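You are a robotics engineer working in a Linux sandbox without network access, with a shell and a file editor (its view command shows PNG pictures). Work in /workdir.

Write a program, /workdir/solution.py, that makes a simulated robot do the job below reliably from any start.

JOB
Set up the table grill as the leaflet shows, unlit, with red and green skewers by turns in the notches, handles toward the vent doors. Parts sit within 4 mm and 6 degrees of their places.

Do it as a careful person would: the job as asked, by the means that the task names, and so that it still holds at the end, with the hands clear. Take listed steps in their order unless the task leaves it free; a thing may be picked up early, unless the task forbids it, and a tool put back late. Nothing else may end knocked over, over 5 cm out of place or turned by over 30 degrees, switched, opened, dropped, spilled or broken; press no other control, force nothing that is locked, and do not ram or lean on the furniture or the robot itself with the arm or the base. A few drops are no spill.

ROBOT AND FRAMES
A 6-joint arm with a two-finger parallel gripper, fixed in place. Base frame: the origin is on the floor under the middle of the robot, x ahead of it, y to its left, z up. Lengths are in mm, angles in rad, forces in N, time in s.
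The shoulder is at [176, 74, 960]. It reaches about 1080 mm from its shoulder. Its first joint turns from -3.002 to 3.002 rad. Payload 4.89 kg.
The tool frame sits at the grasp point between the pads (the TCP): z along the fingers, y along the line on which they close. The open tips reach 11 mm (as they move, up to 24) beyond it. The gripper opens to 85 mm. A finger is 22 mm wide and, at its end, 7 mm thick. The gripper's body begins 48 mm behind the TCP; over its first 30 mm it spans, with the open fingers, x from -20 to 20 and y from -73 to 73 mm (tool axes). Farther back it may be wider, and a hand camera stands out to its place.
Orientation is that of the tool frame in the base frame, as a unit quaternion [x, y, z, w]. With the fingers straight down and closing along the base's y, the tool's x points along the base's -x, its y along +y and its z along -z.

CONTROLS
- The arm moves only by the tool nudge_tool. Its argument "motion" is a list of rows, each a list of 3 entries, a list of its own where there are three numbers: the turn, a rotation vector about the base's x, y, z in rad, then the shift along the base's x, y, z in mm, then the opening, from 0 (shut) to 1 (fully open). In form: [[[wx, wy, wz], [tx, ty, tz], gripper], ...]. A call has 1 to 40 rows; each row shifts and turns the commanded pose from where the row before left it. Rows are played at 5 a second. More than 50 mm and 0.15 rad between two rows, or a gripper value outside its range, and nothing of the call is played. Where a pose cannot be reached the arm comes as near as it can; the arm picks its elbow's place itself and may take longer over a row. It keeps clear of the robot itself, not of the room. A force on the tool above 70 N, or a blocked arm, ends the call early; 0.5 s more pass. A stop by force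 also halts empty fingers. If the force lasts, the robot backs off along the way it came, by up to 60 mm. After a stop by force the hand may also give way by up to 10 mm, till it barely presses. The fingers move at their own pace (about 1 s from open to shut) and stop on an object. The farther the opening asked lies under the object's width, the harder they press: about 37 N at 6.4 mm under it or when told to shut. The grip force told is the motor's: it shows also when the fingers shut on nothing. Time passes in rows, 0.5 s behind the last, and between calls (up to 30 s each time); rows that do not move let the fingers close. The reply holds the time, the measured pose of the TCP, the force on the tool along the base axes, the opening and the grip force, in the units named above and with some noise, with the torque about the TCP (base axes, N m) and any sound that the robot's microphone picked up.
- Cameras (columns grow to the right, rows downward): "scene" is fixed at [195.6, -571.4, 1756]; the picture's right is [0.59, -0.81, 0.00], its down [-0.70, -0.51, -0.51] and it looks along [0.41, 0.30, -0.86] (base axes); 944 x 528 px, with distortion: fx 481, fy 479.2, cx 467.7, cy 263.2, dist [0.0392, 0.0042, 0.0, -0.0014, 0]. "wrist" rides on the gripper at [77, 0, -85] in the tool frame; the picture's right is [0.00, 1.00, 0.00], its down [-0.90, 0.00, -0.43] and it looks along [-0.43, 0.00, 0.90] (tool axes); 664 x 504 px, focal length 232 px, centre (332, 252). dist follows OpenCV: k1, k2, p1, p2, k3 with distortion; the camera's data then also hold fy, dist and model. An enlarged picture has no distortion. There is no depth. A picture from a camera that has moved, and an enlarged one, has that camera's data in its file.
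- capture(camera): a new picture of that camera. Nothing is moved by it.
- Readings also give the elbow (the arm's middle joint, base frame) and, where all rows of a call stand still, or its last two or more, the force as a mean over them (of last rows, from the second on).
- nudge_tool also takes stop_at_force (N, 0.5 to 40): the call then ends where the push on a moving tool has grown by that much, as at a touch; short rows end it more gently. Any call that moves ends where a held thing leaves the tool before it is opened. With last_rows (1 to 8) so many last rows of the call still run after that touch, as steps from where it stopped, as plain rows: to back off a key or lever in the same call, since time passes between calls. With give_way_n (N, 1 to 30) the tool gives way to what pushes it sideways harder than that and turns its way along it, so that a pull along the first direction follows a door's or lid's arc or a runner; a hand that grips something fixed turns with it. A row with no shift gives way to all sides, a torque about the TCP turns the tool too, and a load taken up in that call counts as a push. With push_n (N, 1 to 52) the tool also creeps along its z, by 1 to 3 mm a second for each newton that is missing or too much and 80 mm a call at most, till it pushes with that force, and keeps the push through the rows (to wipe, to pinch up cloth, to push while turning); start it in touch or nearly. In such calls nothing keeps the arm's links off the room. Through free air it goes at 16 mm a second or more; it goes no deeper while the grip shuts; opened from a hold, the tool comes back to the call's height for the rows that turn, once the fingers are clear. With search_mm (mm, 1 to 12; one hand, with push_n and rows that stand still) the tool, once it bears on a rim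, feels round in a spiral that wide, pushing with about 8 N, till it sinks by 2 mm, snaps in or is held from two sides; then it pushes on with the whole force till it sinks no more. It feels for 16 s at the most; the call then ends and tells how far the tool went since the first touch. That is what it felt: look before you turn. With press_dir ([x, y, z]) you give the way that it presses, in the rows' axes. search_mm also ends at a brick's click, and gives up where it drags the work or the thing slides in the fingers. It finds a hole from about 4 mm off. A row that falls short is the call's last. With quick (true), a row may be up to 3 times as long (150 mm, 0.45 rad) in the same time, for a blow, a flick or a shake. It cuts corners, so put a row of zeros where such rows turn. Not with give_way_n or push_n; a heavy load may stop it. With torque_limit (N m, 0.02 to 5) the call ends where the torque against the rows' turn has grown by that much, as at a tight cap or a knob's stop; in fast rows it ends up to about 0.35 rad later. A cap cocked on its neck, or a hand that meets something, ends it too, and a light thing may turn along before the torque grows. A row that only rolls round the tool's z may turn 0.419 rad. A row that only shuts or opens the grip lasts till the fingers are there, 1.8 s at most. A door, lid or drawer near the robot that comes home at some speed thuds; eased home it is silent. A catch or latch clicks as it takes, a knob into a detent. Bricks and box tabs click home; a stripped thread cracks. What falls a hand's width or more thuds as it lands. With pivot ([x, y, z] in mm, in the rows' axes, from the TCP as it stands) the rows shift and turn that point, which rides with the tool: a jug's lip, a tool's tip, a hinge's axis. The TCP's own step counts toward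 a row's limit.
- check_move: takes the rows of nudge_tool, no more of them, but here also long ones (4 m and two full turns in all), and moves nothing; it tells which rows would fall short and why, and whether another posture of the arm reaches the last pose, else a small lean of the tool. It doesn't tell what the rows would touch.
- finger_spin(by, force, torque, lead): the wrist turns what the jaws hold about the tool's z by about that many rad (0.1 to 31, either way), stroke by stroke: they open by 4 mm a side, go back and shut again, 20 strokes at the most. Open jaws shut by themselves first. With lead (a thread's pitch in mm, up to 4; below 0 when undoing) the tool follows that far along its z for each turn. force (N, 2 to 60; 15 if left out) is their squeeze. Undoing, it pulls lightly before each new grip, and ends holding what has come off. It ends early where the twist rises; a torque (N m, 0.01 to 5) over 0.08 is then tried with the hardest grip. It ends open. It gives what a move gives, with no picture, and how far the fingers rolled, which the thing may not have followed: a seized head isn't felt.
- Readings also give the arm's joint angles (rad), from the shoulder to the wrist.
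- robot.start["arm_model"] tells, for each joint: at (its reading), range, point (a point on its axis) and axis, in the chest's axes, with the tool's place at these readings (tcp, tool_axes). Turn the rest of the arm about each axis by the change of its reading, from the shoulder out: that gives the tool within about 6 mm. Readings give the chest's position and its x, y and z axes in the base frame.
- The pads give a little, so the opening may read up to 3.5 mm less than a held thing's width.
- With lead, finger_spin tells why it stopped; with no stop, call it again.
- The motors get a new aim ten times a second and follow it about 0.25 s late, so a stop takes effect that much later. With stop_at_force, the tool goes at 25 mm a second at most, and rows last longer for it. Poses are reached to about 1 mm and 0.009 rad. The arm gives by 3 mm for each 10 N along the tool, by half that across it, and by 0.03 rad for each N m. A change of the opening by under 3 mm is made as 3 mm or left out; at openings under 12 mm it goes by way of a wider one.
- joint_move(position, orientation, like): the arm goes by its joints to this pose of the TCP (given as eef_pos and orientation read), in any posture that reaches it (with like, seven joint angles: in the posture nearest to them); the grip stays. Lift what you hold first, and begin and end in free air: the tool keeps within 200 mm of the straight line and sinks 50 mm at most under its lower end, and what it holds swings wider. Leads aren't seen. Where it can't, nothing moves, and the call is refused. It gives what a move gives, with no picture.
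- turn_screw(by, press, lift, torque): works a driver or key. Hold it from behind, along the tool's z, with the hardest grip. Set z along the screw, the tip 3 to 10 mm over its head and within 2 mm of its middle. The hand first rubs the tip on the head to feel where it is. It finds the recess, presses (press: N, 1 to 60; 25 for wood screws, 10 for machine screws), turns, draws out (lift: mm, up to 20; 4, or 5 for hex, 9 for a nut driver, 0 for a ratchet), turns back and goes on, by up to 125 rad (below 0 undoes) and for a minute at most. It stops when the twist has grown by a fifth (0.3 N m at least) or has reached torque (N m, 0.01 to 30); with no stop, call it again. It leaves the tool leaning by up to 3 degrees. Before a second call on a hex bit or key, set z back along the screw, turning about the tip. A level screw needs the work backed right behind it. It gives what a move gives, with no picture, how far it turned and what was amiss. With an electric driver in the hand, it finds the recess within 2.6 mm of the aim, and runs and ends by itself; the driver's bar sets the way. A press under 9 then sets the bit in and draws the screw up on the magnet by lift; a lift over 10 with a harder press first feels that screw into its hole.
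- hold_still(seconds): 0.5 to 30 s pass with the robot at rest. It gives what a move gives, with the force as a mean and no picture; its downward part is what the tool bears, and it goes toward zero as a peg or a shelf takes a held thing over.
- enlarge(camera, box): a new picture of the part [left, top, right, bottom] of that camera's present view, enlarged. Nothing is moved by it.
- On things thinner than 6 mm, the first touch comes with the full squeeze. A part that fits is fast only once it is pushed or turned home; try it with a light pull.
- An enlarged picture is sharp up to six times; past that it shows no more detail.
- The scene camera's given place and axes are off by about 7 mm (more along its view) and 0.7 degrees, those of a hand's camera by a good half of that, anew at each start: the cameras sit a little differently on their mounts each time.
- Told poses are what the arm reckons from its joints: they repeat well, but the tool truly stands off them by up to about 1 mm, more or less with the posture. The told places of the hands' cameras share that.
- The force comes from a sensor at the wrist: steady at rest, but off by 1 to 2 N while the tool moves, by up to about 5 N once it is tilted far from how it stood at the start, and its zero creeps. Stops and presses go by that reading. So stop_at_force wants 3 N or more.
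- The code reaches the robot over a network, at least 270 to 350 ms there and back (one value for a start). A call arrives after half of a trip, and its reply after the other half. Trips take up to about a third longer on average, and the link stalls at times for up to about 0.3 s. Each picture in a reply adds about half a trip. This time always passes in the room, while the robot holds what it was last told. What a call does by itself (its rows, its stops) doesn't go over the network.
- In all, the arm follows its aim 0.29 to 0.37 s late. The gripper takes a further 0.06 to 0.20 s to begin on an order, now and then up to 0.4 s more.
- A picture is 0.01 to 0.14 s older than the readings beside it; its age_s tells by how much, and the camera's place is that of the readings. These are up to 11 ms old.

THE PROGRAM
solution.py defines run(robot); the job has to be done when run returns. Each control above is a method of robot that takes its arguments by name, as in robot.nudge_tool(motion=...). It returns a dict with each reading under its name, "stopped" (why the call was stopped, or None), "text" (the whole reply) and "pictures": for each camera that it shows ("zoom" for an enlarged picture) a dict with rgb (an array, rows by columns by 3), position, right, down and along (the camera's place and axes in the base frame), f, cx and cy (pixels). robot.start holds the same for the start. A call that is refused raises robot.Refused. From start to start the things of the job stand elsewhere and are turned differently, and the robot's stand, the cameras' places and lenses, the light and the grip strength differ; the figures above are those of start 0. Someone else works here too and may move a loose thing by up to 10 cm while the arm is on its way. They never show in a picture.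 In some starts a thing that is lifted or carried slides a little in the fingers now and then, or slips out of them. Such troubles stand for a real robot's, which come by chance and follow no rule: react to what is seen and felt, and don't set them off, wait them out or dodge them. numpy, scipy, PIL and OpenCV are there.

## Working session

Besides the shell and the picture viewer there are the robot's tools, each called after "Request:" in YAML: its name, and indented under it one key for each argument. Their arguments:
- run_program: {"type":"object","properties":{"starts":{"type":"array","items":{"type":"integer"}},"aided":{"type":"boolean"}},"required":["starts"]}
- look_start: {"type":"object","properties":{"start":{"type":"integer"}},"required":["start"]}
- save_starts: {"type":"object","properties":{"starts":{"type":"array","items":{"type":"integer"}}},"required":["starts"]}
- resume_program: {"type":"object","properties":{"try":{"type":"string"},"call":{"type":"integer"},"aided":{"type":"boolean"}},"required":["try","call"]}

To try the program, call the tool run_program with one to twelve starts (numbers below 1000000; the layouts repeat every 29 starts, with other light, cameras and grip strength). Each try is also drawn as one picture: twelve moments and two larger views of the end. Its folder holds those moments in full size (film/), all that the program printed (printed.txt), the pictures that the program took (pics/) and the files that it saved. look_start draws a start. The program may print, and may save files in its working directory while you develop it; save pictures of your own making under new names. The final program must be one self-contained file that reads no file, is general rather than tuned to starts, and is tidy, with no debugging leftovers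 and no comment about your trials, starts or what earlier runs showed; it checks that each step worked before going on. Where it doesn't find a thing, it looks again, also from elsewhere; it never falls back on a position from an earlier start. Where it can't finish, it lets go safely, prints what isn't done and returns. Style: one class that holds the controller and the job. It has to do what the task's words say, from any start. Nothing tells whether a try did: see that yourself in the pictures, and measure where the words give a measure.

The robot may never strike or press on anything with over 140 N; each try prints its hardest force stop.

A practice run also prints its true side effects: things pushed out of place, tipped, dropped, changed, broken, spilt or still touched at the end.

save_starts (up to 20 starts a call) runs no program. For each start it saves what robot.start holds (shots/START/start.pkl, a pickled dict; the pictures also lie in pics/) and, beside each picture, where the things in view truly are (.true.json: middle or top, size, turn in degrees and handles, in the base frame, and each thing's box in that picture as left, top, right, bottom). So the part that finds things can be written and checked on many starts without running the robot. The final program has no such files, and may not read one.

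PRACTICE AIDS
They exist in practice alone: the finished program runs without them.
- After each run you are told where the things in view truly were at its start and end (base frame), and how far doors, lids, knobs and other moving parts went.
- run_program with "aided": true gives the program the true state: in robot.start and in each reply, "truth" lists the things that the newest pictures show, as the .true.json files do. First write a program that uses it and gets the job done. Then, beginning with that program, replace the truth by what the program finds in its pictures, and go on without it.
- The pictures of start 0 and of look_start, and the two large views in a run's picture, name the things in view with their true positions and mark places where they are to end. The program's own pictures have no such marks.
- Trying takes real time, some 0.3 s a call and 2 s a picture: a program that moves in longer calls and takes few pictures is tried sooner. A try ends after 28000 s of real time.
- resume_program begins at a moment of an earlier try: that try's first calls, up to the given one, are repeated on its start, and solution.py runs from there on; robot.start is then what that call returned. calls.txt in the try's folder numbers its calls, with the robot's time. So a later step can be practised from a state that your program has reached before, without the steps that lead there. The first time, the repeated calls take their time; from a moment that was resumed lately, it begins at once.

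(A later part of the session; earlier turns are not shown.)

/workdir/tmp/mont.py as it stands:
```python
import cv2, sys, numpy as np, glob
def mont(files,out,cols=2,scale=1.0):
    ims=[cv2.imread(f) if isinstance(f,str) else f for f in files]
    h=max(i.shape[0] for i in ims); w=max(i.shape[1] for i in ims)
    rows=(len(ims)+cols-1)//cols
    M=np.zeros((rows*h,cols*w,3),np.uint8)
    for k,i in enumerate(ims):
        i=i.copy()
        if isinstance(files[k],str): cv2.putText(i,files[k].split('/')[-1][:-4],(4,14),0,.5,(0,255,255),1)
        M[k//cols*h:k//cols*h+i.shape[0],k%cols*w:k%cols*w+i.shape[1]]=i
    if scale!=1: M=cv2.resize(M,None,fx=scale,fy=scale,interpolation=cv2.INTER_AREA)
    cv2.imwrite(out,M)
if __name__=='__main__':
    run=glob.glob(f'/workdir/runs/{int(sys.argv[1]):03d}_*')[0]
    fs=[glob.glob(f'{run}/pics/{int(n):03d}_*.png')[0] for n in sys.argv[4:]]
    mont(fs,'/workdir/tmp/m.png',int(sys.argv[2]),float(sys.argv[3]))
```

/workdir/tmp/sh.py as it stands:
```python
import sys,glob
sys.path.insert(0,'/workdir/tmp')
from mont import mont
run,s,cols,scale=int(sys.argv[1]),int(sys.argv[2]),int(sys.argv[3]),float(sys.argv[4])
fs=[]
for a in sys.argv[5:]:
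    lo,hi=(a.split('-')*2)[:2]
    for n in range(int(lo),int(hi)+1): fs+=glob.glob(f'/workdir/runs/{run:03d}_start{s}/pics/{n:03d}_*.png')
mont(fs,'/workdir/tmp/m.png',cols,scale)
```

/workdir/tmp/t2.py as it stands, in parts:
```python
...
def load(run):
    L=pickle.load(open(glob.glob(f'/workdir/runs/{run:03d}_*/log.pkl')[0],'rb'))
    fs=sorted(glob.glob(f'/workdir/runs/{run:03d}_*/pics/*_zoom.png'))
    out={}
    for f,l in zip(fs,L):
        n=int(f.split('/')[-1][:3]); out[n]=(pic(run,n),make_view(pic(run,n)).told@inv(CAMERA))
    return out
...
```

```bash
cd /workdir; grep -v "found no way" runs/009_start16/dev.txt | uniq | awk '!(/INSTALL/ && prev==$0){print}{prev=$0}' | cut -c1-200
```

```text
[22 t49]  stock rail:0.88 fire :0.88 ash p:0.87 rail:0.87 green:0.80 log:0.76 log:0.75 log:0.75 green:0.74 red s:0.72 green:0.72 log:0.71 red s:0.71 red s:0.69 vent :0.67 glaze:0.58 vent :0.35
[22 t49] INSTALL ash pan [0. 0.]
[22 t49]  plan c3.7 w40 lean 20/20 roll -0.2/0.1 in 6.3 out 5.0@50 lift 0 at [-432.08   69.88   -0.  ]
[29 t80]  picked; shift [ 0.39  0.39 -0.11 -0.45  0.28  0.05] width 40.0
[31 t85]  regard 0.84 slide [-0.66 -0.01 -0.08  0.37 -0.22 -0.25] grill [ 0.32 -0.01  0.06  0.01]
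[33 t86]  regard 0.83 slide [ 0.05  0.02 -0.03  0.    0.03 -0.02] grill [0.24 0.3  0.08 0.01]
[40 t101]  lower False 87.3 went [  0.3   0.4 -85. ] F [ 0.7 -1.6  1.5] thing [ 0.27  0.6  28.41 -0.01 -0.18  0.01]
[45 t108]  seated True 0.75 [-0.57  0.05  0.21  0.8  -0.47 -0.51]
[45 t108] INSTALL fire grate [0. 0.]
[45 t108]  plan c2.2 w12 lean 0/0 roll -1.2/0.1 in 6.0 out 5.0@22 lift 0 at [-240.1    24.49   -0.  ]
[52 t124]  picked; shift [-0.38  0.48  0.03 -0.13 -0.02  0.01] width 12.0
[54 t130]  regard 0.73 slide [-0.61  0.03  0.38  0.09  0.31 -0.09] grill [ 0.18 -0.22  0.27  0.01]
[56 t132]  regard 0.76 slide [-0.14  0.01 -0.14  0.03  0.08  0.07] grill [ 0.07  0.16 -0.17  0.03]
    [63] stopped: stopped in row 20: the force on the tool changed by as much as was asked; the commanded pose now lies on the r [-0.1, -0.1, -2.4] [-0.07, -0.03, -0.03]
[63 t145]  lower True 64.7 went [ -0.1  -0.1 -62.3] F [-0.1 -0.1 -2.4] thing [  0.52   0.3   50.18  -0.05   0.28 179.83]
[68 t152]  seated True 0.72 [ 0.25  0.03 -0.32 -0.07 -0.02 -0.15]
[68 t152] INSTALL log [-58.   20.5]
[68 t152]  plan c5.4 w31 lean 0/0 roll -0.3/-1.4 in 7.0 out 2.0@35 lift 6 at [ 200.24 -134.82   13.4 ]
[75 t167]  picked; shift [-0.02 -0.25 -0.68  0.07 -0.08 -0.06] width 30.8
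[77 t172]  regard 0.61 slide [ 0.28  0.1   0.59 -0.21  0.09 -0.05] grill [-0.09  0.01  0.08  0.01]
[80 t179]  lower False 52.1 went [  0.3  -0.6 -51.4] F [-0.2  0.7  0.7] thing [-57.85  20.39  75.33  -0.1   -0.13   0.02]
[85 t186]  seated True 0.61 [ 0.39 -2.25 -0.51 -0.22 -0.62 -1.42]
[85 t186] INSTALL log [58.  20.5]
[85 t186]  plan c5.4 w31 lean 0/0 roll -0.4/1.5 in 7.0 out 2.0@35 lift 6 at [ 264.25 -134.86   13.4 ]
[92 t202]  picked; shift [ 0.18  0.04 -0.57  0.03 -0.3  -0.12] width 30.8
[94 t207]  regard 0.66 slide [-0.62  0.11  0.25  0.19 -0.08  0.04] grill [ 0.32  0.03 -0.05 -0.  ]
[98 t215]  lower False 52.1 went [ -0.   -0.3 -51.5] F [ 0.2 -0.2  0.1] thing [ 57.72  20.62  75.06  -0.01  -0.34 179.67]
[103 t222]  seated False 0.42 [-1.02  1.04  2.47 -7.98 -0.34 -0.08]
[103 t222]    SETBACK the log isn't seated
[103 t222] INSTALL log [58.  20.5]
[107 t231]  locate [57.57 22.9  67.42 -3.05 -0.86 -0.22] 0.54
[107 t231] INSTALL log [58.  20.5]
[107 t231] INSTALL log [-58.  -20.5]
[107 t231] INSTALL log [ 58.  -20.5]
[107 t231] INSTALL vent door [-60.  -79.8]
[111 t250]  locate [-295.32 -145.68   -0.23    0.36    0.32    0.02] 0.57
[111 t250]  plan c2.5 w16 lean 28/28 roll 0.6/0.2 in 3.7 out 5.0@26 lift 0 at [-295.32 -145.68   -0.23]
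[118 t267]  picked; shift [ 0.3   0.    0.34 -0.   -0.09  0.01] width 16.1
[120 t271]  regard 0.72 slide [-0.11  0.07 -0.82  0.01  0.35 -0.3 ] grill [ 0.24 -0.06  0.06 -0.02]
[122 t273]  regard 0.74 slide [-0.12  0.01  0.    0.02  0.37 -0.21] grill [ 0.17  0.08 -0.11 -0.07]
    [129] stopped: stopped in row 6: the force on the tool changed by as much as was asked; the commanded pose now lies on the ro [1.8, -0.1, -0.6] [0.0, 0.18, -0.04]
[129 t284]  lower True 41.1 went [-0.1  0.1 -6.1] F [ 1.8 -0.1 -0.6] thing [-59.88 -78.82  59.02   0.38   0.01  -0.25]
[131 t285]  regard 0.73 slide [ 0.02  0.23  0.44 -0.64  1.7   0.18] grill [ 0.01  0.03 -0.08 -0.05]
[133 t287]  regard 0.69 slide [ 0.16 -0.07 -0.48 -0.17  0.02  0.11] grill [ 0.17 -0.02 -0.14 -0.06]
    [140] stopped: stopped in row 5: the force on the tool changed by as much as was asked; the commanded pose now lies on the ro [-2.3, 1.4, -1.9] [0.12, 0.19, 0.05]
[140 t297]  lower True 41.0 went [-0.1  0.  -2.8] F [-2.3  1.4 -1.9] thing [-59.64 -78.73  62.18   0.25   0.14  -0.22]
[142 t298]  regard 0.74 slide [ 0.02  0.01  0.09 -0.13  1.68 -0.22] grill [ 0.32  0.26 -0.18 -0.04]
[144 t300]  regard 0.72 slide [ 0.11 -0.02 -0.15 -0.07 -0.12  0.11] grill [ 0.27 -0.01 -0.07 -0.07]
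    [151] stopped: stopped in row 15: the force on the tool changed by as much as was asked; the commanded pose now lies on the r [1.3, -1.2, 0.2] [0.11, 0.12, 0.05]
[151 t313]  lower True 40.7 went [ -0.5   0.6 -37.8] F [ 1.3 -1.2  0.2] thing [-60.21 -79.81  26.9    0.19   0.05   0.12]
[156 t320]  seated True 0.56 [-0.13  0.15  0.14  2.47  0.02 -0.32]
[156 t320] INSTALL vent door [ 60.  -79.8]
[160 t330]  locate [-432.14 -217.44   -6.97    2.06   76.2   159.13] 0.77
[160 t330]  plan c3.0 w56 lean 36/65 roll -2.6/0.0 in 7.0 out 5.0@66 lift 0 at [-432.14 -217.44   -6.97]
[167 t350]  picked; shift [-2.31 -0.04 -0.6  -1.05  2.28  2.05] width 56.4
[170 t362]  regard 0.64 slide [ 2.34 -0.13  0.88  0.89 -1.41  1.17] grill [-0.  0.  0.  0.]
[172 t366]  lower False 6 went [ 0.1 -0.  -5.8] F [-2.6  3.8  1.2] thing [ 226.79 -142.25    0.41  -48.76   12.92  -28.18]
[176 t373] INSTALL vent door [ 60.  -79.8]
[180 t382]  locate [ 226.18 -143.17    2.06  -88.47   23.95  -24.15] 0.76
[180 t382]  plan c2.4 w16 lean 56/35 roll 0.1/-0.0 in 4.2 out 5.0@26 lift 0 at [ 226.18 -143.17    2.06]
[187 t400]  picked; shift [ 0.11  0.97  0.09  0.39  0.1  -0.01] width 16.1
[189 t406]  regard 0.69 slide [-0.22  0.15 -0.88 -0.31  0.65 -0.42] grill [ 0.03  0.27 -0.04  0.06]
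[191 t408]  regard 0.73 slide [-0.07 -0.04 -0.19 -0.03  0.19  0.01] grill [ 0.14 -0.07 -0.09  0.08]
    [198] stopped: stopped in row 15: the force on the tool changed by as much as was asked; the commanded pose now lies on the r [1.7, -1.2, 0.0] [0.12, 0.13, 0.06]
[198 t421]  lower True 41.3 went [ -0.3   0.4 -38.2] F [ 1.7 -1.2  0. ] thing [ 60.02 -78.84  27.21   0.46   0.07  -0.16]
[203 t428]  seated True 0.62 [ 0.17  1.14  1.87  3.34 -0.21 -0.39]
[203 t428] INSTALL rail [ 0.  46.5]
[203 t428]  plan c5.3 w12 lean 14/0 roll -1.6/-1.5 in 4.2 out 3.8@22 lift 0 at [  39.09 -117.54   -0.  ]
[210 t446]  picked; shift [ 0.07 -0.69  0.04  0.03 -0.08 -0.01] width 12.4
[212 t449]  regard 0.76 slide [ 0.11  0.22  0.67 -0.3  -0.48 -0.08] grill [-0.14  0.12 -0.07 -0.03]
[214 t451]  regard 0.74 slide [-0.02 -0.02 -0.04 -0.37  0.02  0.  ] grill [ 0.22  0.45  0.12 -0.02]
[218 t459]  lower False 14.3 went [  0.1   0.6 -12. ] F [-0.5  0.1  2.9] thing [  0.38  47.27 100.58  -0.11  -0.27   0.08]
[223 t466]  seated True 0.85 [ 0.28 -0.53  0.21 -0.37 -0.26 -0.05]
[223 t466] INSTALL rail [  0.  -46.5]
[223 t466]  plan c3.1 w12 lean 0/0 roll 1.6/-1.5 in 7.0 out 3.8@22 lift 0 at [  33.13 -175.45   -0.  ]
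[230 t484]  picked; shift [ 0.23  0.64 -0.32  0.36 -0.09 -0.04] width 12.0
[232 t492]  regard 0.78 slide [ 0.64  0.15  0.16 -0.19  0.35 -0.06] grill [ 0.06  0.66 -0.15  0.11]
[234 t494]  regard 0.81 slide [ 0.04  0.04 -0.05 -0.24  0.11  0.03] grill [-0.    0.24  0.12 -0.02]
    [241] stopped: stopped in row 10: the force on the tool changed by as much as was asked; the commanded pose now lies on the r [-0.4, -0.3, 0.7] [-0.02, -0.05, 0.03]
[241 t505]  lower True 15.5 went [ -0.2   0.1 -13.4] F [-0.4 -0.3  0.7] thing [   0.43  -46.97  100.21    0.4    -0.54 -179.74]
[246 t513]  seated True 0.84 [-0.1  -1.39  0.38 -0.43 -0.08  0.06]
[246 t513] INSTALL glaze pot [  0.  107.4]
[246 t513]  plan c1.8 w46 lean 0/0 roll 0.2/0.0 in 7.0 out 5.0@56 lift 0 at [-207.84 -178.97   -0.  ]
    [253] stopped: stopped in row 4: the held thing left the tool; the commanded pose is now the measured one [0.8, 4.3, 13.9] [0.05, -0.1, 0.01]
[253 t529]    SETBACK the glaze pot slipped out of the fingers
[253 t529] INSTALL glaze pot [  0.  107.4]
[263 t548]  stock log:0.82 log:0.81 green:0.81 green:0.76 red s:0.72 red s:0.72 green:0.71 red s:0.69 glaze:0.60
[263 t548] INSTALL glaze pot [  0.  107.4]
[263 t548]  plan c1.8 w46 lean 0/0 roll 0.1/0.0 in 7.0 out 5.0@56 lift 0 at [-207.29 -178.88   -0.  ]
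[270 t571]  picked; shift [ 0.31  0.58  0.39  0.04 -0.37  1.94] width 45.6
[272 t578]  regard 0.63 slide [-0.05  0.15  0.66 -0.36  0.16  0.  ] grill [ 0.08 -0.23 -0.03 -0.05]
[274 t580]  regard 0.66 slide [ 0.21  0.03 -0.2  -0.06  0.09  0.01] grill [ 0.06 -0.07  0.05 -0.03]
[281 t592]  lower False 24.3 went [  0.1  -0.  -22.1] F [-0.5  0.8  2.9] thing [  0.69 108.15  65.97   0.07   0.14 -60.5 ]
[286 t598]  seated True 0.73 [-0.07  1.13  0.19  0.44  0.69  2.71]
[286 t598] INSTALL red skewer [-95.   0.]
[286 t598]  plan c4.3 w8.7 lean 14/14 roll -0.3/0.1 in 3.2 out 5.0@19 lift 0 at [184.16 109.72  10.  ]
[293 t613]  picked; shift [ 0.24  0.39 -0.17 -0.27  0.26  0.14] width 8.4
    [294] stopped: stopped in row 2: the held thing left the tool; the commanded pose is now the measured one [0.6, 1.3, -0.6] [-0.15, 0.06, -0.04]
[294 t614]    SETBACK the red skewer slipped out of the fingers
[294 t614] INSTALL red skewer [-95.   0.]
[294 t614]  plan c2.0 w8.7 lean 0/0 roll -0.3/0.2 in 5.6 out 5.0@19 lift 0 at [222.87  58.91  10.  ]
[301 t628]  picked; shift [ 0.03  0.24 -0.13 -0.22  0.33  0.01] width 6.8
[303 t632]  regard 0.53 slide [-2.94  0.11  2.33 -0.   -1.39 -0.14] grill [ 0.09  0.27 -0.06 -0.02]
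[306 t637]  lower False 19.1 went [ -0.   -0.6 -18.8] F [-0.2 -0.3  0.6] thing [-94.82   0.54 114.22   0.3   -0.07  -0.2 ]
[311 t644]  seated True 0.58 [ 1.15 -0.63 -1.77  0.54  0.83 -0.34]
[311 t644] INSTALL green skewer [-57.   0.]
[311 t644]  plan c2.0 w8.7 lean 0/0 roll -0.4/0.2 in 5.6 out 5.0@19 lift 0 at [318.95  58.52  10.  ]
[319 t661]  picked; shift [ 0.18  0.24 -0.32 -0.5   0.13  0.05] width 8.8
[321 t665]  regard 0.68 slide [ 3.4   0.14 -0.93  0.03 -0.66 -0.  ] grill [ 0.09  0.17  0.06 -0.03]
    [324] stopped: stopped in row 7: the force on the tool changed by as much as was asked; the commanded pose now lies on the ro [-0.2, 0.0, 1.0] [0.03, 0.0, 0.02]
[324 t671]  lower True 18.9 went [  0.2   0.1 -15.9] F [-0.2  0.   1. ] thing [-56.43   0.32 116.75   0.14   0.    -0.19]
[329 t678]  seated True 0.7 [-0.01  2.32  1.09 -0.62  0.87  0.12]
[329 t678] INSTALL red skewer [-19.   0.]
[329 t678]  plan c2.0 w8.7 lean 0/0 roll -0.4/0.1 in 5.6 out 5.0@19 lift 0 at [270.86  58.95  10.  ]
[336 t692]  picked; shift [ 0.03  0.24 -0.2  -0.27  0.25  0.01] width 7.6
[338 t696]  regard 0.55 slide [ 0.24 -0.    0.9  -0.01 -0.48 -0.32] grill [ 0.07  0.13  0.15 -0.01]
[341 t702]  lower False 19.1 went [ -0.1   0.3 -17.4] F [-1.2  0.5  3. ] thing [-19.26   0.01 115.6    0.17  -0.12   0.34]
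[346 t709]  seated False 0.72 [ 0.21  1.76 -2.43 -0.7   0.94  0.08]
[346 t709]    SETBACK the red skewer isn't seated
[346 t709] INSTALL red skewer [-19.   0.]
[350 t717]  locate [-18.31   0.01 114.49  -1.34  -6.36  -0.01] 0.57
[350 t717]  plan c1.8 w8.7 lean 7/0 roll 0.1/0.1 in 6.9 out 5.0@19 lift 0 at [-18.31   0.01 114.49]
[357 t732]  picked; shift [-0.    0.14 -0.26  0.11  0.05 -0.2 ] width 7.6
[359 t735]  regard 0.52 slide [ 0.76 -0.03  0.2  -0.01 -1.34 -0.55] grill [0.17 0.14 0.14 0.02]
[362 t740]  lower False 19.8 went [  0.1   0.1 -18.3] F [-1.3  0.1  3.6] thing [-19.16   0.1  115.01  -0.11  -0.09   0.05]
[367 t747]  seated True 0.72 [ 0.25  1.9  -1.65  0.    0.91 -0.03]
[367 t747] INSTALL green skewer [19.  0.]
[367 t747]  plan c2.0 w8.7 lean 0/0 roll -0.5/0.0 in 5.6 out 5.0@19 lift 0 at [367.01  58.61  10.  ]
[374 t763]  picked; shift [ 0.13  0.19 -0.39 -0.62  0.09  0.04] width 8.8
[376 t767]  regard 0.63 slide [ 0.52 -0.03  1.8   0.04 -0.41 -0.08] grill [-0.02  0.19 -0.08  0.01]
    [379] stopped: stopped in row 7: the force on the tool changed by as much as was asked; the commanded pose now lies on the ro [-0.4, -0.4, 0.9] [0.02, -0.04, 0.02]
[379 t773]  lower True 19.0 went [  0.2  -0.4 -17.6] F [-0.4 -0.4  0.9] thing [ 19.17  -0.6  114.93   0.07   0.19   0.1 ]
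[384 t780]  seated True 0.73 [ 0.09 -0.57  1.03 -0.81  1.45  0.08]
[384 t780] INSTALL red skewer [57.  0.]
[394 t798]  stock log:0.82 log:0.81 green:0.76 red s:0.69
[394 t798] INSTALL red skewer [57.  0.]
[394 t798]  plan c5.6 w8.7 lean 20/20 roll -0.2/-0.2 in 2.2 out 5.0@19 lift 0 at [185.97 112.01  10.  ]
    [400] stopped: stopped in row 1: the held thing left the tool; the commanded pose is now the measured one [1.7, 1.2, 0.2] [-0.15, 0.22, 0.0]
[401 t819]    SETBACK the fingers didn't get the red skewer
[401 t819] INSTALL red skewer [57.  0.]
[405 t828]  locate [195.26 106.58  10.     0.    -0.   -23.64] 0.62
[405 t828] INSTALL red skewer [57.  0.]
[405 t828] INSTALL green skewer [95.  0.]
[405 t828]  plan c2.0 w8.7 lean 0/0 roll -0.6/-0.1 in 5.6 out 5.0@19 lift 0 at [415.64  58.76  10.  ]
[412 t853]  picked; shift [-0.34  0.11 -0.28 -0.48  0.09  0.14] width 8.8
[414 t857]  regard 0.64 slide [ 1.64  0.16 -0.97  0.    0.99  0.03] grill [-0.1   0.31 -0.14  0.02]
    [417] stopped: stopped in row 7: the force on the tool changed by as much as was asked; the commanded pose now lies on the ro [-0.2, -0.3, 0.5] [0.03, -0.02, 0.0]
[417 t862]  lower True 18.2 went [  0.1  -0.  -14.5] F [-0.2 -0.3  0.5] thing [ 95.54   0.74 116.58  -0.31   0.15  -0.27]
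[422 t870]  seated True 0.69 [-0.01  0.64  1.46 -0.99  1.53  0.01]
```

View /workdir/runs/009_start16/film.png

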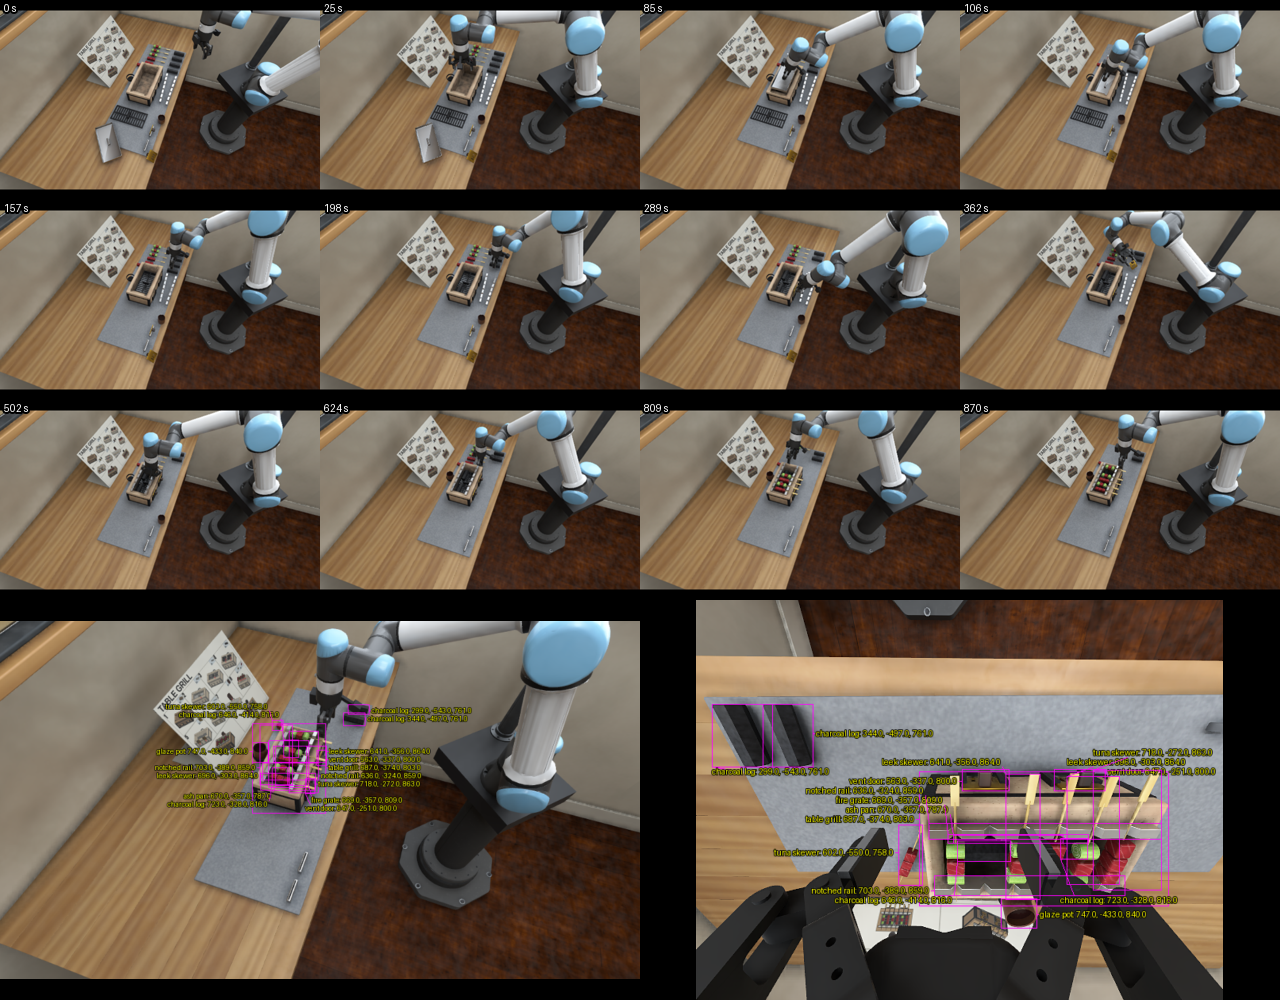

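```bash
cd /workdir/tmp; ls ../runs/009_start16/pics | tr '\n' ' '; python3 sh.py 9 16 3 1.0 288 296 303 321 338 396 405 311 346
```

```text
000_scene.json 000_scene.png 000_wrist.json 000_wrist.png 002_zoom.json 002_zoom.png 005_zoom.json 005_zoom.png 008_zoom.json 008_zoom.png 011_zoom.json 011_zoom.png 014_zoom.json 014_zoom.png 017_zoom.json 017_zoom.png 019_zoom.json 019_zoom.png 022_zoom.json 022_zoom.png 024_zoom.json 024_zoom.png 027_zoom.json 027_zoom.png 029_zoom.json 029_zoom.png 032_zoom.json 032_zoom.png 041_wrist.json 041_wrist.png 043_wrist.json 043_wrist.png 059_wrist.json 059_wrist.png 062_zoom.json 062_zoom.png 071_zoom.json 071_zoom.png 073_zoom.json 073_zoom.png 087_zoom.json 087_zoom.png 090_zoom.json 090_zoom.png 098_zoom.json 098_zoom.png 108_zoom.json 108_zoom.png 110_zoom.json 110_zoom.png 118_zoom.json 118_zoom.png 129_zoom.json 129_zoom.png 131_zoom.json 131_zoom.png 133_zoom.json 133_zoom.png 136_zoom.json 136_zoom.png 138_zoom.json 138_zoom.png 140_zoom.json 140_zoom.png 148_zoom.json 148_zoom.png 151_zoom.json 151_zoom.png 160_zoom.json 160_zoom.png 162_zoom.json 162_zoom.png 172_zoom.json 172_zoom.png 174_zoom.json 174_zoom.png 187_zoom.json 187_zoom.png 190_zoom.json 190_zoom.png 192_zoom.json 192_zoom.png 194_zoom.json 194_zoom.png 204_zoom.json 204_zoom.png 212_zoom.json 212_zoom.png 215_zoom.json 215_zoom.png 217_zoom.json 217_zoom.png 225_zoom.json 225_zoom.png 227_zoom.json 227_zoom.png 240_zoom.json 240_zoom.png 242_zoom.json 242_zoom.png 249_zoom.json 249_zoom.png 252_zoom.json 252_zoom.png 261_zoom.json 261_zoom.png 263_zoom.json 263_zoom.png 271_zoom.json 271_zoom.png 273_zoom.json 273_zoom.png 286_zoom.json 286_zoom.png 288_zoom.json 288_zoom.png 296_zoom.json 296_zoom.png 298_zoom.json 298_zoom.png 300_zoom.json 300_zoom.png 302_zoom.json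 302_zoom.png 304_zoom.json 304_zoom.png 307_zoom.json 307_zoom.png 314_zoom.json 314_zoom.png 316_zoom.json 316_zoom.png 329_zoom.json 329_zoom.png 331_zoom.json 331_zoom.png 339_zoom.json 339_zoom.png 347_zoom.json 347_zoom.png 355_zoom.json 355_zoom.png 357_zoom.json 357_zoom.png 366_zoom.json 366_zoom.png 374_zoom.json 374_zoom.png 376_zoom.json 376_zoom.png 384_zoom.json 384_zoom.png 392_zoom.json 392_zoom.png 394_zoom.json 394_zoom.png 396_zoom.json 396_zoom.png 398_zoom.json 398_zoom.png 406_zoom.json 406_zoom.png 414_zoom.json 414_zoom.png 416_zoom.json 416_zoom.png 423_zoom.json 423_zoom.png 432_zoom.json 432_zoom.png 434_zoom.json 434_zoom.png 436_zoom.json 436_zoom.png 438_zoom.json 438_zoom.png 440_zoom.json 440_zoom.png 442_zoom.json 442_zoom.png 445_zoom.json 445_zoom.png 452_zoom.json 452_zoom.png 454_zoom.json 454_zoom.png 456_zoom.json 456_zoom.png 464_zoom.json 464_zoom.png 472_zoom.json 472_zoom.png 
```

```bash
cd /workdir/tmp; sed -n '1,6p;288,303p' ../runs/009_start16/calls.txt | cut -c1-150; cat > sh.py <<'E'
import sys,glob,pickle
from mont import mont
run,s,cols,scale=int(sys.argv[1]),int(sys.argv[2]),int(sys.argv[3]),float(sys.argv[4])
d=f'/workdir/runs/{run:03d}_start{s}'
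log=pickle.load(open(d+'/log.pkl','rb'))
off=log[0][2].get('first',0) if log else 0
calls=[i+1+off for i,(n,k,r) in enumerate(log) if n in('capture','enlarge')]
files=[f for f in sorted(glob.glob(d+'/pics/*.png'),key=lambda f:int(f.split('/')[-1].split('_')[0])) if not f.split('/')[-1].startswith('000')][-len(calls):]
M=dict(zip(calls,files)); out=[]
for a in sys.argv[5:]:
    lo,hi=(a.split('-')*2)[:2]; out+=[(n,f) for n,f in M.items() if int(lo)<=n<=int(hi)]
print([n for n,f in out]); mont([f for n,f in out],'/workdir/tmp/m.png',cols,scale)
E
python3 sh.py 9 16 3 1.0 287-311 321 338 346 395-397
```

```text
1 4.8 s nudge_tool
2 5.1 s enlarge
3 9.1 s nudge_tool
4 9.4 s enlarge
5 14.6 s nudge_tool
6 14.9 s enlarge
288 603.1 s enlarge
289 605.8 s nudge_tool
290 607.2 s nudge_tool
291 609.9 s nudge_tool
292 611.6 s nudge_tool
293 613.2 s nudge_tool
294 614.4 s nudge_tool
295 617.3 s nudge_tool
296 617.6 s enlarge
297 619.9 s nudge_tool
298 621.3 s nudge_tool
299 624.0 s nudge_tool
300 625.7 s nudge_tool
301 627.5 s nudge_tool
302 631.8 s nudge_tool
303 632.0 s enlarge
[288, 296, 303, 311, 321, 338, 346, 396]
```

View /workdir/tmp/m.png

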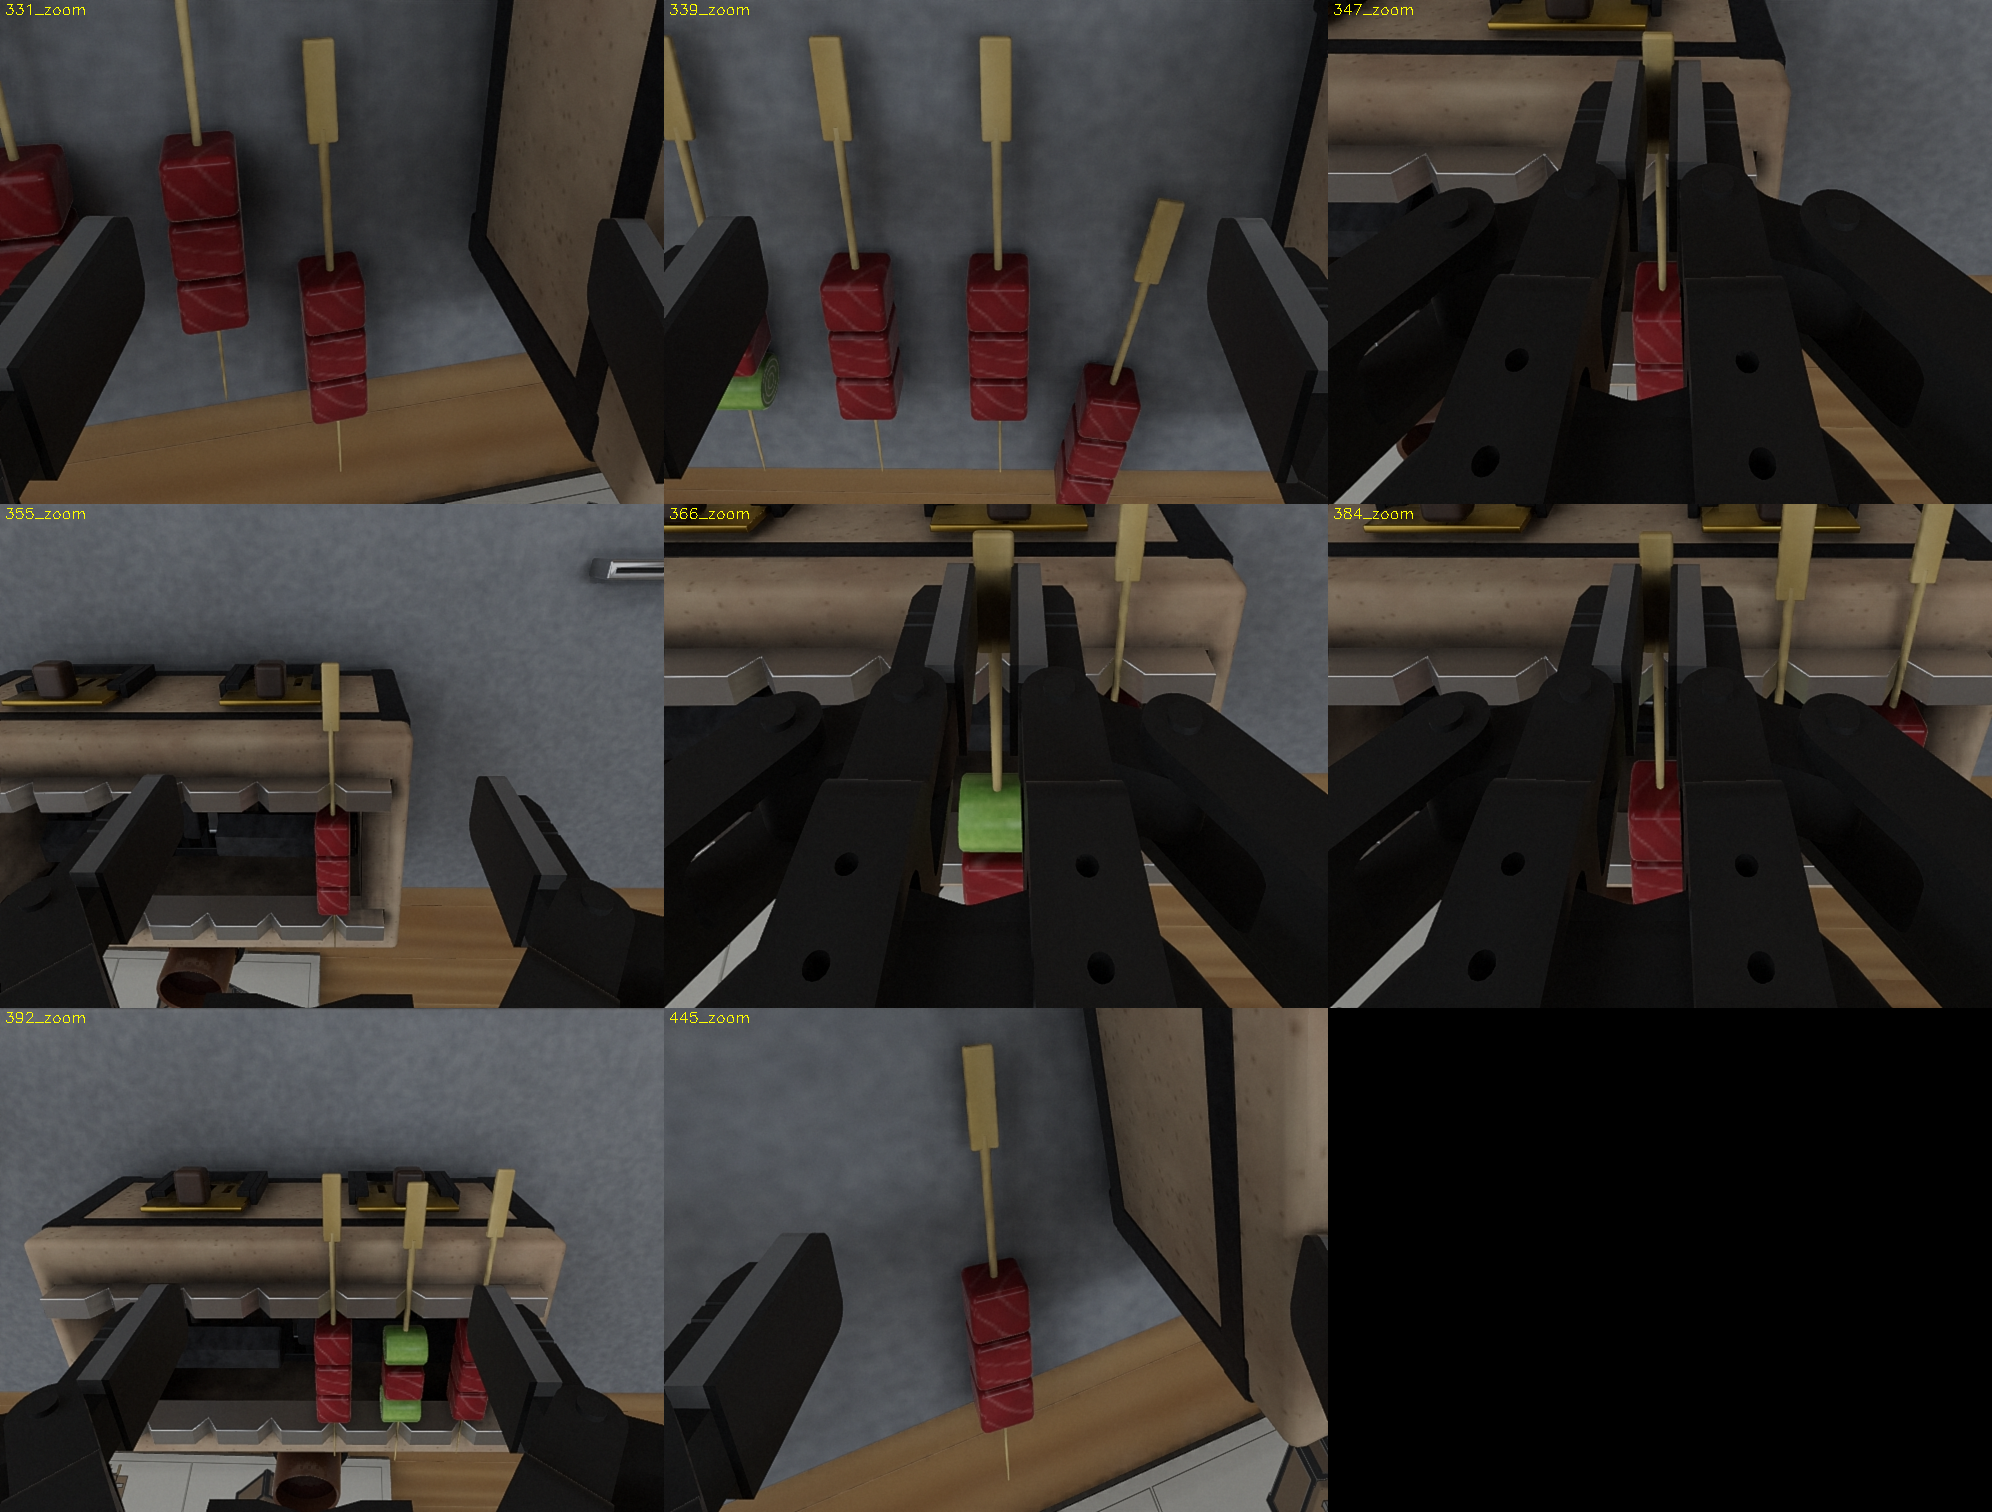

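```bash
cd /workdir/tmp; cat > lg.py <<'E'
import sys,pickle,numpy as np
run,s=int(sys.argv[1]),int(sys.argv[2])
log=pickle.load(open(f'/workdir/runs/{run:03d}_start{s}/log.pkl','rb')); off=log[0][2].get('first',0)
for a in sys.argv[3:]:
    lo,hi=map(int,(a.split('-')*2)[:2])
    for n in range(lo,hi+1):
        name,kw,r=log[n-1-off]
        if 'eef_pos' in r:
            m=kw.get('motion'); print(n,name[:5],len(m) if m else '',np.sum([x[1] for x in m],0).round(1) if m else '',round(m[-1][2]*85,1) if m else '','|',r['eef_pos'],'w',r['gripper_width'],r['gripper_force'],'F',r['contact_force'],r['ft_torque'],(r.get('stopped') or '')[:60])
E
python3 lg.py 9 16 289-310 317-326 334-343 398-401;  grep -v "found no way" ../runs/009_start10/dev.txt | uniq | awk '!(/INSTALL/ && prev==$0){print}{prev=$0}' | cut -c1-170 | grep -v "regard\|stopped.*force on" | tail -n +12
```

```text
289 nudge 2 [0. 0. 0.] 17.7 | [545.5, -504.1, 844.3] w 17.6 0.0 F [0.0, 1.5, -0.2] [-0.19, -0.01, -0.05] 
290 nudge 3 [  0.5  -1.1 -23. ] 17.7 | [546.4, -505.2, 821.2] w 17.6 0.0 F [0.0, 1.7, 0.5] [-0.23, 0.0, -0.04] 
291 nudge 9 [  0.    0.  -41.9] 17.7 | [546.3, -505.6, 779.1] w 17.6 0.1 F [0.7, 1.1, 0.4] [-0.16, 0.09, 0.0] 
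292 nudge 2 [0. 0. 0.] 0.0 | [546.3, -505.6, 779.1] w 8.4 31.5 F [0.5, 1.1, 0.6] [-0.14, 0.1, -0.01] 
293 nudge 4 [ 0.  0. 25.] 0.0 | [546.0, -505.5, 803.1] w 8.4 31.3 F [0.4, 1.6, -0.1] [-0.19, 0.06, -0.05] 
294 nudge 17 [118.4 279.5 109.4] 0.0 | [546.1, -505.5, 845.4] w 0.0 25.9 F [0.6, 1.3, -0.6] [-0.15, 0.06, -0.04] stopped in row 2: the held thing left the tool; the commande
295 nudge 10 [-58.3  14.5  -2.3] 85.0 | [488.0, -490.9, 843.0] w 84.8 0.0 F [-0.5, -0.2, 0.5] [0.03, -0.09, 0.01] 
297 nudge 2 [0. 0. 0.] 22.7 | [488.1, -491.0, 843.1] w 22.3 0.1 F [-0.5, -0.2, 0.8] [0.02, -0.1, 0.01] 
298 nudge 3 [ -0.2  -0.3 -22.8] 22.7 | [488.2, -491.4, 820.4] w 22.3 0.0 F [0.0, 0.2, 0.3] [-0.02, -0.02, 0.0] 
299 nudge 9 [  0.    0.  -42.1] 22.7 | [488.0, -491.4, 777.6] w 22.3 0.1 F [-0.5, 0.4, 0.5] [-0.07, -0.1, 0.03] 
300 nudge 2 [0. 0. 0.] 0.0 | [487.9, -491.3, 777.4] w 6.8 31.6 F [-0.4, 0.3, 0.6] [-0.03, -0.06, 0.03] 
301 nudge 4 [ 0.  0. 25.] 0.0 | [487.7, -491.2, 802.9] w 6.8 31.7 F [-0.4, -0.2, -0.5] [0.06, -0.04, 0.0] 
302 nudge 17 [180.2 268.9 108.7] 0.0 | [667.4, -222.6, 911.7] w 6.8 31.8 F [-0.7, -0.5, 0.3] [0.09, -0.09, 0.01] 
304 nudge 2 [-1.3  1.7 -5.6] 0.0 | [666.0, -220.5, 905.8] w 6.8 32.0 F [-0.1, -0.1, 0.0] [0.02, -0.02, 0.0] 
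305 nudge 2 [ 0.2 -0.5 -2.9] 0.0 | [666.9, -221.3, 903.0] w 6.8 31.4 F [-0.1, 0.0, 0.1] [0.03, -0.02, 0.02] 
306 nudge 7 [  0.    0.  -19.1] 0.0 | [666.5, -220.9, 884.2] w 6.8 31.7 F [-0.2, -0.3, 0.6] [0.05, -0.04, 0.02] 
307 nudge 2 [0. 0. 0.] 18.7 | [666.6, -220.9, 884.3] w 18.8 0.0 F [-0.1, -0.2, 0.8] [0.03, -0.04, 0.02] 
308 nudge 4 [ 0.  0. 18.] 18.7 | [666.8, -220.8, 902.5] w 18.8 0.0 F [-0.4, -0.3, 0.8] [0.04, -0.08, 0.0] 
309 nudge 4 [ 0.  0. 45.] 18.7 | [666.5, -220.9, 946.8] w 18.8 0.1 F [-1.0, 0.1, -0.1] [0.01, -0.14, 0.01] 
310 nudge 2 [0. 0. 0.] 85.0 | [666.5, -220.8, 947.0] w 85.2 0.0 F [-0.4, 0.0, 0.1] [0.01, -0.07, 0.02] 
317 nudge 9 [  0.    0.  -42.3] 22.7 | [421.6, -560.4, 778.4] w 23.2 0.1 F [-0.1, 0.3, 0.8] [-0.03, -0.03, 0.02] 
318 nudge 2 [0. 0. 0.] 0.0 | [421.5, -560.4, 778.5] w 8.8 31.9 F [-0.2, 0.2, 0.7] [-0.04, -0.03, 0.02] 
319 nudge 4 [ 0.  0. 25.] 0.0 | [421.8, -559.1, 803.0] w 8.8 31.8 F [0.0, -0.2, -0.4] [0.04, 0.0, 0.0] 
320 nudge 18 [219.6 309.5 108.6] 0.0 | [641.5, -249.8, 912.2] w 8.8 31.5 F [0.0, -0.4, 0.5] [0.06, 0.0, 0.03] 
322 nudge 2 [ 2.5 -2.6 -9.8] 0.0 | [643.9, -252.5, 902.8] w 8.8 31.7 F [-0.1, -0.1, 0.8] [0.02, -0.02, 0.02] 
323 nudge 2 [ 0.   0.1 -3.2] 0.0 | [643.9, -252.4, 899.5] w 8.8 31.7 F [-0.7, 0.4, 0.2] [-0.04, -0.1, 0.02] 
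324 nudge 7 [  0.    0.  -18.9] 0.0 | [643.8, -252.6, 883.6] w 8.8 31.7 F [-0.2, 0.0, 1.0] [0.03, 0.0, 0.02] stopped in row 7: the force on the tool changed by as much a
325 nudge 2 [0. 0. 0.] 18.7 | [643.9, -252.6, 883.6] w 18.8 0.1 F [-0.1, 0.0, 1.0] [0.0, -0.03, 0.03] 
326 nudge 4 [ 0.  0. 18.] 18.7 | [644.0, -252.8, 901.8] w 18.8 0.0 F [-0.7, -0.1, 0.0] [0.01, -0.1, 0.0] 
334 nudge 9 [  0.    0.  -41.8] 22.7 | [454.0, -526.2, 779.0] w 23.2 0.0 F [0.0, 0.1, 0.4] [-0.02, -0.03, 0.02] 
335 nudge 2 [0. 0. 0.] 0.0 | [454.0, -526.2, 779.0] w 7.6 31.4 F [0.2, -0.1, 0.9] [-0.01, 0.0, 0.0] 
336 nudge 4 [ 0.  0. 25.] 0.0 | [454.1, -525.9, 803.0] w 7.6 31.6 F [0.2, -0.3, -0.5] [0.08, 0.04, 0.01] 
337 nudge 16 [160.6 249.  108.6] 0.0 | [614.7, -277.1, 912.3] w 7.6 31.3 F [-0.2, 0.0, 0.4] [0.02, -0.01, 0.03] 
339 nudge 2 [ 0.5 -0.1 -8. ] 0.0 | [615.5, -277.6, 904.7] w 7.6 32.0 F [0.3, -0.6, -0.5] [0.1, 0.03, 0.03] 
340 nudge 2 [-0.4  0.3 -3.1] 0.0 | [614.5, -277.2, 901.7] w 7.6 32.1 F [-0.1, 0.0, 0.2] [0.01, -0.01, 0.02] 
341 nudge 7 [  0.    0.  -19.1] 0.0 | [614.8, -277.3, 884.3] w 7.6 31.8 F [-1.2, 0.5, 3.0] [-0.04, -0.18, 0.06] 
342 nudge 2 [0. 0. 0.] 18.7 | [614.5, -277.3, 882.3] w 18.4 0.1 F [-0.6, -0.6, 0.9] [0.09, -0.1, 0.02] 
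343 nudge 4 [ 0.  0. 18.] 18.7 | [614.6, -277.1, 900.8] w 18.4 0.0 F [-0.7, 0.2, -0.4] [-0.02, -0.12, 0.0] 
398 nudge 3 [ -0.3  -0.9 -22.6] 14.7 | [556.9, -496.1, 820.6] w 15.1 0.0 F [1.2, 1.8, -0.1] [-0.22, 0.16, -0.04] 
399 nudge 9 [  0.    0.  -42.2] 14.7 | [557.2, -496.3, 778.0] w 15.1 0.0 F [1.3, 0.8, -0.1] [-0.1, 0.15, 0.0] 
400 nudge 2 [0. 0. 0.] 0.0 | [557.2, -496.5, 778.2] w 0.0 24.3 F [1.7, 1.2, 0.2] [-0.15, 0.22, 0.0] stopped in row 1: the held thing left the tool; the commande
401 nudge 2 [0. 0. 0.] 14.7 | [557.2, -496.5, 778.2] w 14.8 0.0 F [1.7, 1.4, 0.4] [-0.21, 0.21, -0.02] 
[66 t158] INSTALL log [-58.   20.5]
[66 t158]  plan c5.6 w31 lean 0/0 roll -0.5/-1.5 in 7.0 out 2.0@35 lift 6 at [ 200.12 -134.82   13.4 ]
[73 t174]  picked; shift [ 0.12  0.04 -0.63  0.08 -0.39 -0.08] width 30.8
[79 t188]  lower False 51.6 went [ -0.    0.6 -51.6] F [-0.5  0.1  0.2] thing [-58.5   20.99  74.44  -0.41  -0.09   0.16]
[84 t195]  seated False 0.6 [ 1.16  0.3   3.37 -1.73  0.25 -0.27]
[84 t195]    SETBACK the log isn't seated
[84 t195] INSTALL log [-58.   20.5]
[88 t206]  locate [-56.81  21.48  67.51  -0.64   1.29   0.18] 0.66
[88 t206] INSTALL log [-58.   20.5]
[88 t206] INSTALL log [58.  20.5]
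[88 t206] INSTALL log [-58.  -20.5]
[88 t206] INSTALL log [ 58.  -20.5]
[88 t206] INSTALL vent door [-60.  -79.8]
[92 t228]  locate [-294.8  -144.85   -0.14    1.71   -0.03   -0.3 ] 0.56
[92 t228]  plan c3.0 w16 lean 22/20 roll 0.7/0.1 in 3.4 out 5.0@26 lift 0 at [-294.8  -144.85   -0.14]
[97 t243]  lower True 42.4 went [  0.3  -0.1 -33.1] F [0.3 0.1 0.3]
[97 t243]    SETBACK the fingers touched something on the way to the vent door
[97 t243] INSTALL vent door [-60.  -79.8]
[101 t252]  locate [-294.97 -145.07   -0.43    1.43    0.09    0.15] 0.56
[101 t252]  plan c3.0 w16 lean 21/20 roll 0.7/0.1 in 3.4 out 5.0@26 lift 0 at [-294.97 -145.07   -0.43]
[108 t270]  picked; shift [ 0.05 -0.7   0.44 -0.83 -0.15 -0.36] width 16.0
[119 t289]  lower True 41.0 went [  0.1   0.3 -37.8] F [0.6 0.8 1.2] thing [-59.2  -78.34  27.44   0.5   -0.45  -0.04]
[124 t296]  seated True 0.67 [ 0.65  0.41  0.24  2.92  0.15 -0.65]
[124 t296] INSTALL vent door [ 60.  -79.8]
[128 t307]  locate [-412.13 -111.4    12.26   60.82  -63.42  -36.97] 0.83
[128 t307]  plan c6.6 w56 lean 46/70 roll 2.1/0.3 in 2.6 out 5.0@66 lift 0 at [-412.13 -111.4    12.26]
[128 t307]    SETBACK no way leads there
[128 t307] INSTALL vent door [ 60.  -79.8]
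[128 t307]  plan c6.6 w56 lean 46/70 roll 2.1/0.3 in 2.6 out 5.0@66 lift 0 at [-412.13 -111.4    12.26]
[128 t307]    SETBACK no way leads there
[128 t307] INSTALL vent door [ 60.  -79.8]
[128 t307]  plan c6.6 w56 lean 46/70 roll 2.1/0.3 in 2.6 out 5.0@66 lift 0 at [-412.13 -111.4    12.26]
[128 t307]    SETBACK no way leads there
[128 t307] INSTALL vent door [ 60.  -79.8]
[128 t307]  plan c6.6 w56 lean 46/70 roll 2.1/0.3 in 2.6 out 5.0@66 lift 0 at [-412.13 -111.4    12.26]
[128 t307]    SETBACK no way leads there
[128 t307] INSTALL vent door [ 60.  -79.8]
[128 t307]  plan c6.6 w56 lean 46/70 roll 2.1/0.3 in 2.6 out 5.0@66 lift 0 at [-412.13 -111.4    12.26]
[128 t307]    SETBACK no way leads there
[128 t307] INSTALL rail [ 0.  46.5]
[128 t307]  plan c5.6 w12 lean 14/0 roll 1.6/1.6 in 4.5 out 3.8@22 lift 0 at [   0.11 -128.26   -0.  ]
[135 t336]  picked; shift [ 0.07  0.25 -0.25  0.2  -0.04 -0.16] width 12.1
[146 t353]  lower False 15.1 went [ -0.1   0.3 -12.8] F [-0.5  0.5  3.3] thing [ -0.26  46.8  100.25   0.08  -0.03   0.09]
[151 t362]  seated True 0.9 [ 0.52 -0.65  0.16 -1.34 -0.16  0.1 ]
[151 t362] INSTALL rail [  0.  -46.5]
[151 t362]  plan c3.5 w12 lean 0/0 roll 1.6/1.6 in 7.0 out 3.8@22 lift 0 at [   0.1  -168.37   -0.  ]
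[158 t377]  picked; shift [ 0.21  0.09 -0.25 -0.31 -0.14 -0.23] width 12.1
[169 t394]  lower False 15.5 went [ -0.1   0.1 -13.6] F [-0.2  0.6  3.7] thing [  0.04 -46.69 100.2   -0.16   0.05   0.09]
[174 t402]  seated True 0.9 [ 0.99 -1.35  0.14 -1.42 -0.16  0.22]
[174 t402] INSTALL glaze pot [  0.  107.4]
[174 t402]  plan c1.7 w46 lean 0/0 roll 0.1/-0.0 in 7.0 out 5.0@56 lift 0 at [-205.59 -140.76    0.  ]
[181 t419]  picked; shift [ 1.51  0.03  0.56 -0.4  -0.57  1.59] width 46.0
[192 t441]  lower False 24.9 went [ -0.3   0.3 -22.4] F [-0.3  0.1  3.2] thing [ -0.66 108.11  66.     0.14   0.1  -59.91]
[197 t448]  seated True 0.71 [-0.79  0.38  0.74 -0.33  0.36 -2.36]
[197 t448] INSTALL red skewer [-95.   0.]
[197 t448]  plan c5.6 w8.7 lean 20/20 roll -0.6/0.0 in 2.2 out 5.0@19 lift 0 at [175.19  59.21  10.  ]
[204 t464]    SETBACK the fingers didn't get the red skewer
[204 t464] INSTALL red skewer [-95.   0.]
[208 t476]  locate [179.16  58.22  10.     0.     0.    -9.89] 0.64
[208 t476] INSTALL red skewer [-95.   0.]
[208 t476] INSTALL green skewer [-57.   0.]
[208 t476]  plan c2.1 w8.7 lean 0/0 roll -0.6/0.1 in 5.6 out 5.0@19 lift 0 at [319.28  58.43  10.  ]
[215 t500]  picked; shift [-0.14  1.15 -0.22 -0.39 -0.16  0.14] width 9.0
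[220 t511]  lower True 19.2 went [ -0.    0.4 -15. ] F [-1.   0.   0.4] thing [-56.62   0.43 117.73   0.12  -0.25  -0.04]
[225 t519]  seated True 0.75 [ 0.19  0.08  1.12 -2.17  2.16  0.07]
[225 t519] INSTALL red skewer [-19.   0.]
[225 t519] INSTALL green skewer [19.  0.]
[225 t519]  plan c2.1 w8.7 lean 0/0 roll -0.7/-0.1 in 5.6 out 5.0@19 lift 0 at [367.19  58.51  10.  ]
[232 t546]  picked; shift [ 0.01  0.88 -0.29 -0.49 -0.2   0.13] width 9.0
[237 t557]  lower True 18.4 went [  0.3   0.1 -15. ] F [-0.1 -0.2  0.6] thing [ 19.34   0.59 117.27   0.37   0.08  -0.18]
[242 t564]  seated True 0.76 [ 0.06 -0.5   1.24 -0.75  1.92  0.01]
[242 t564] INSTALL red skewer [57.  0.]
[242 t564] INSTALL green skewer [95.  0.]
[242 t564]  plan c2.1 w8.7 lean 0/0 roll -0.8/-0.2 in 5.7 out 5.0@19 lift 0 at [415.26  58.49  10.  ]
[249 t592]  picked; shift [-0.31  1.12 -0.34 -0.51 -0.08  0.18] width 9.0
[254 t603]  lower False 18.7 went [ -0.1  -0.1 -18.7] F [-0.4 -0.4  0.5] thing [ 94.85   0.44 113.45  -0.     0.19   0.  ]
[259 t610]  seated True 0.71 [ 0.37  0.25  1.15 -0.92 -2.95 -0.11]
```

```bash
cd /workdir; printf 'def run(robot):\n    robot.hold_still(seconds=0.5)\n' > solution.py
```

```text
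(no output)
```

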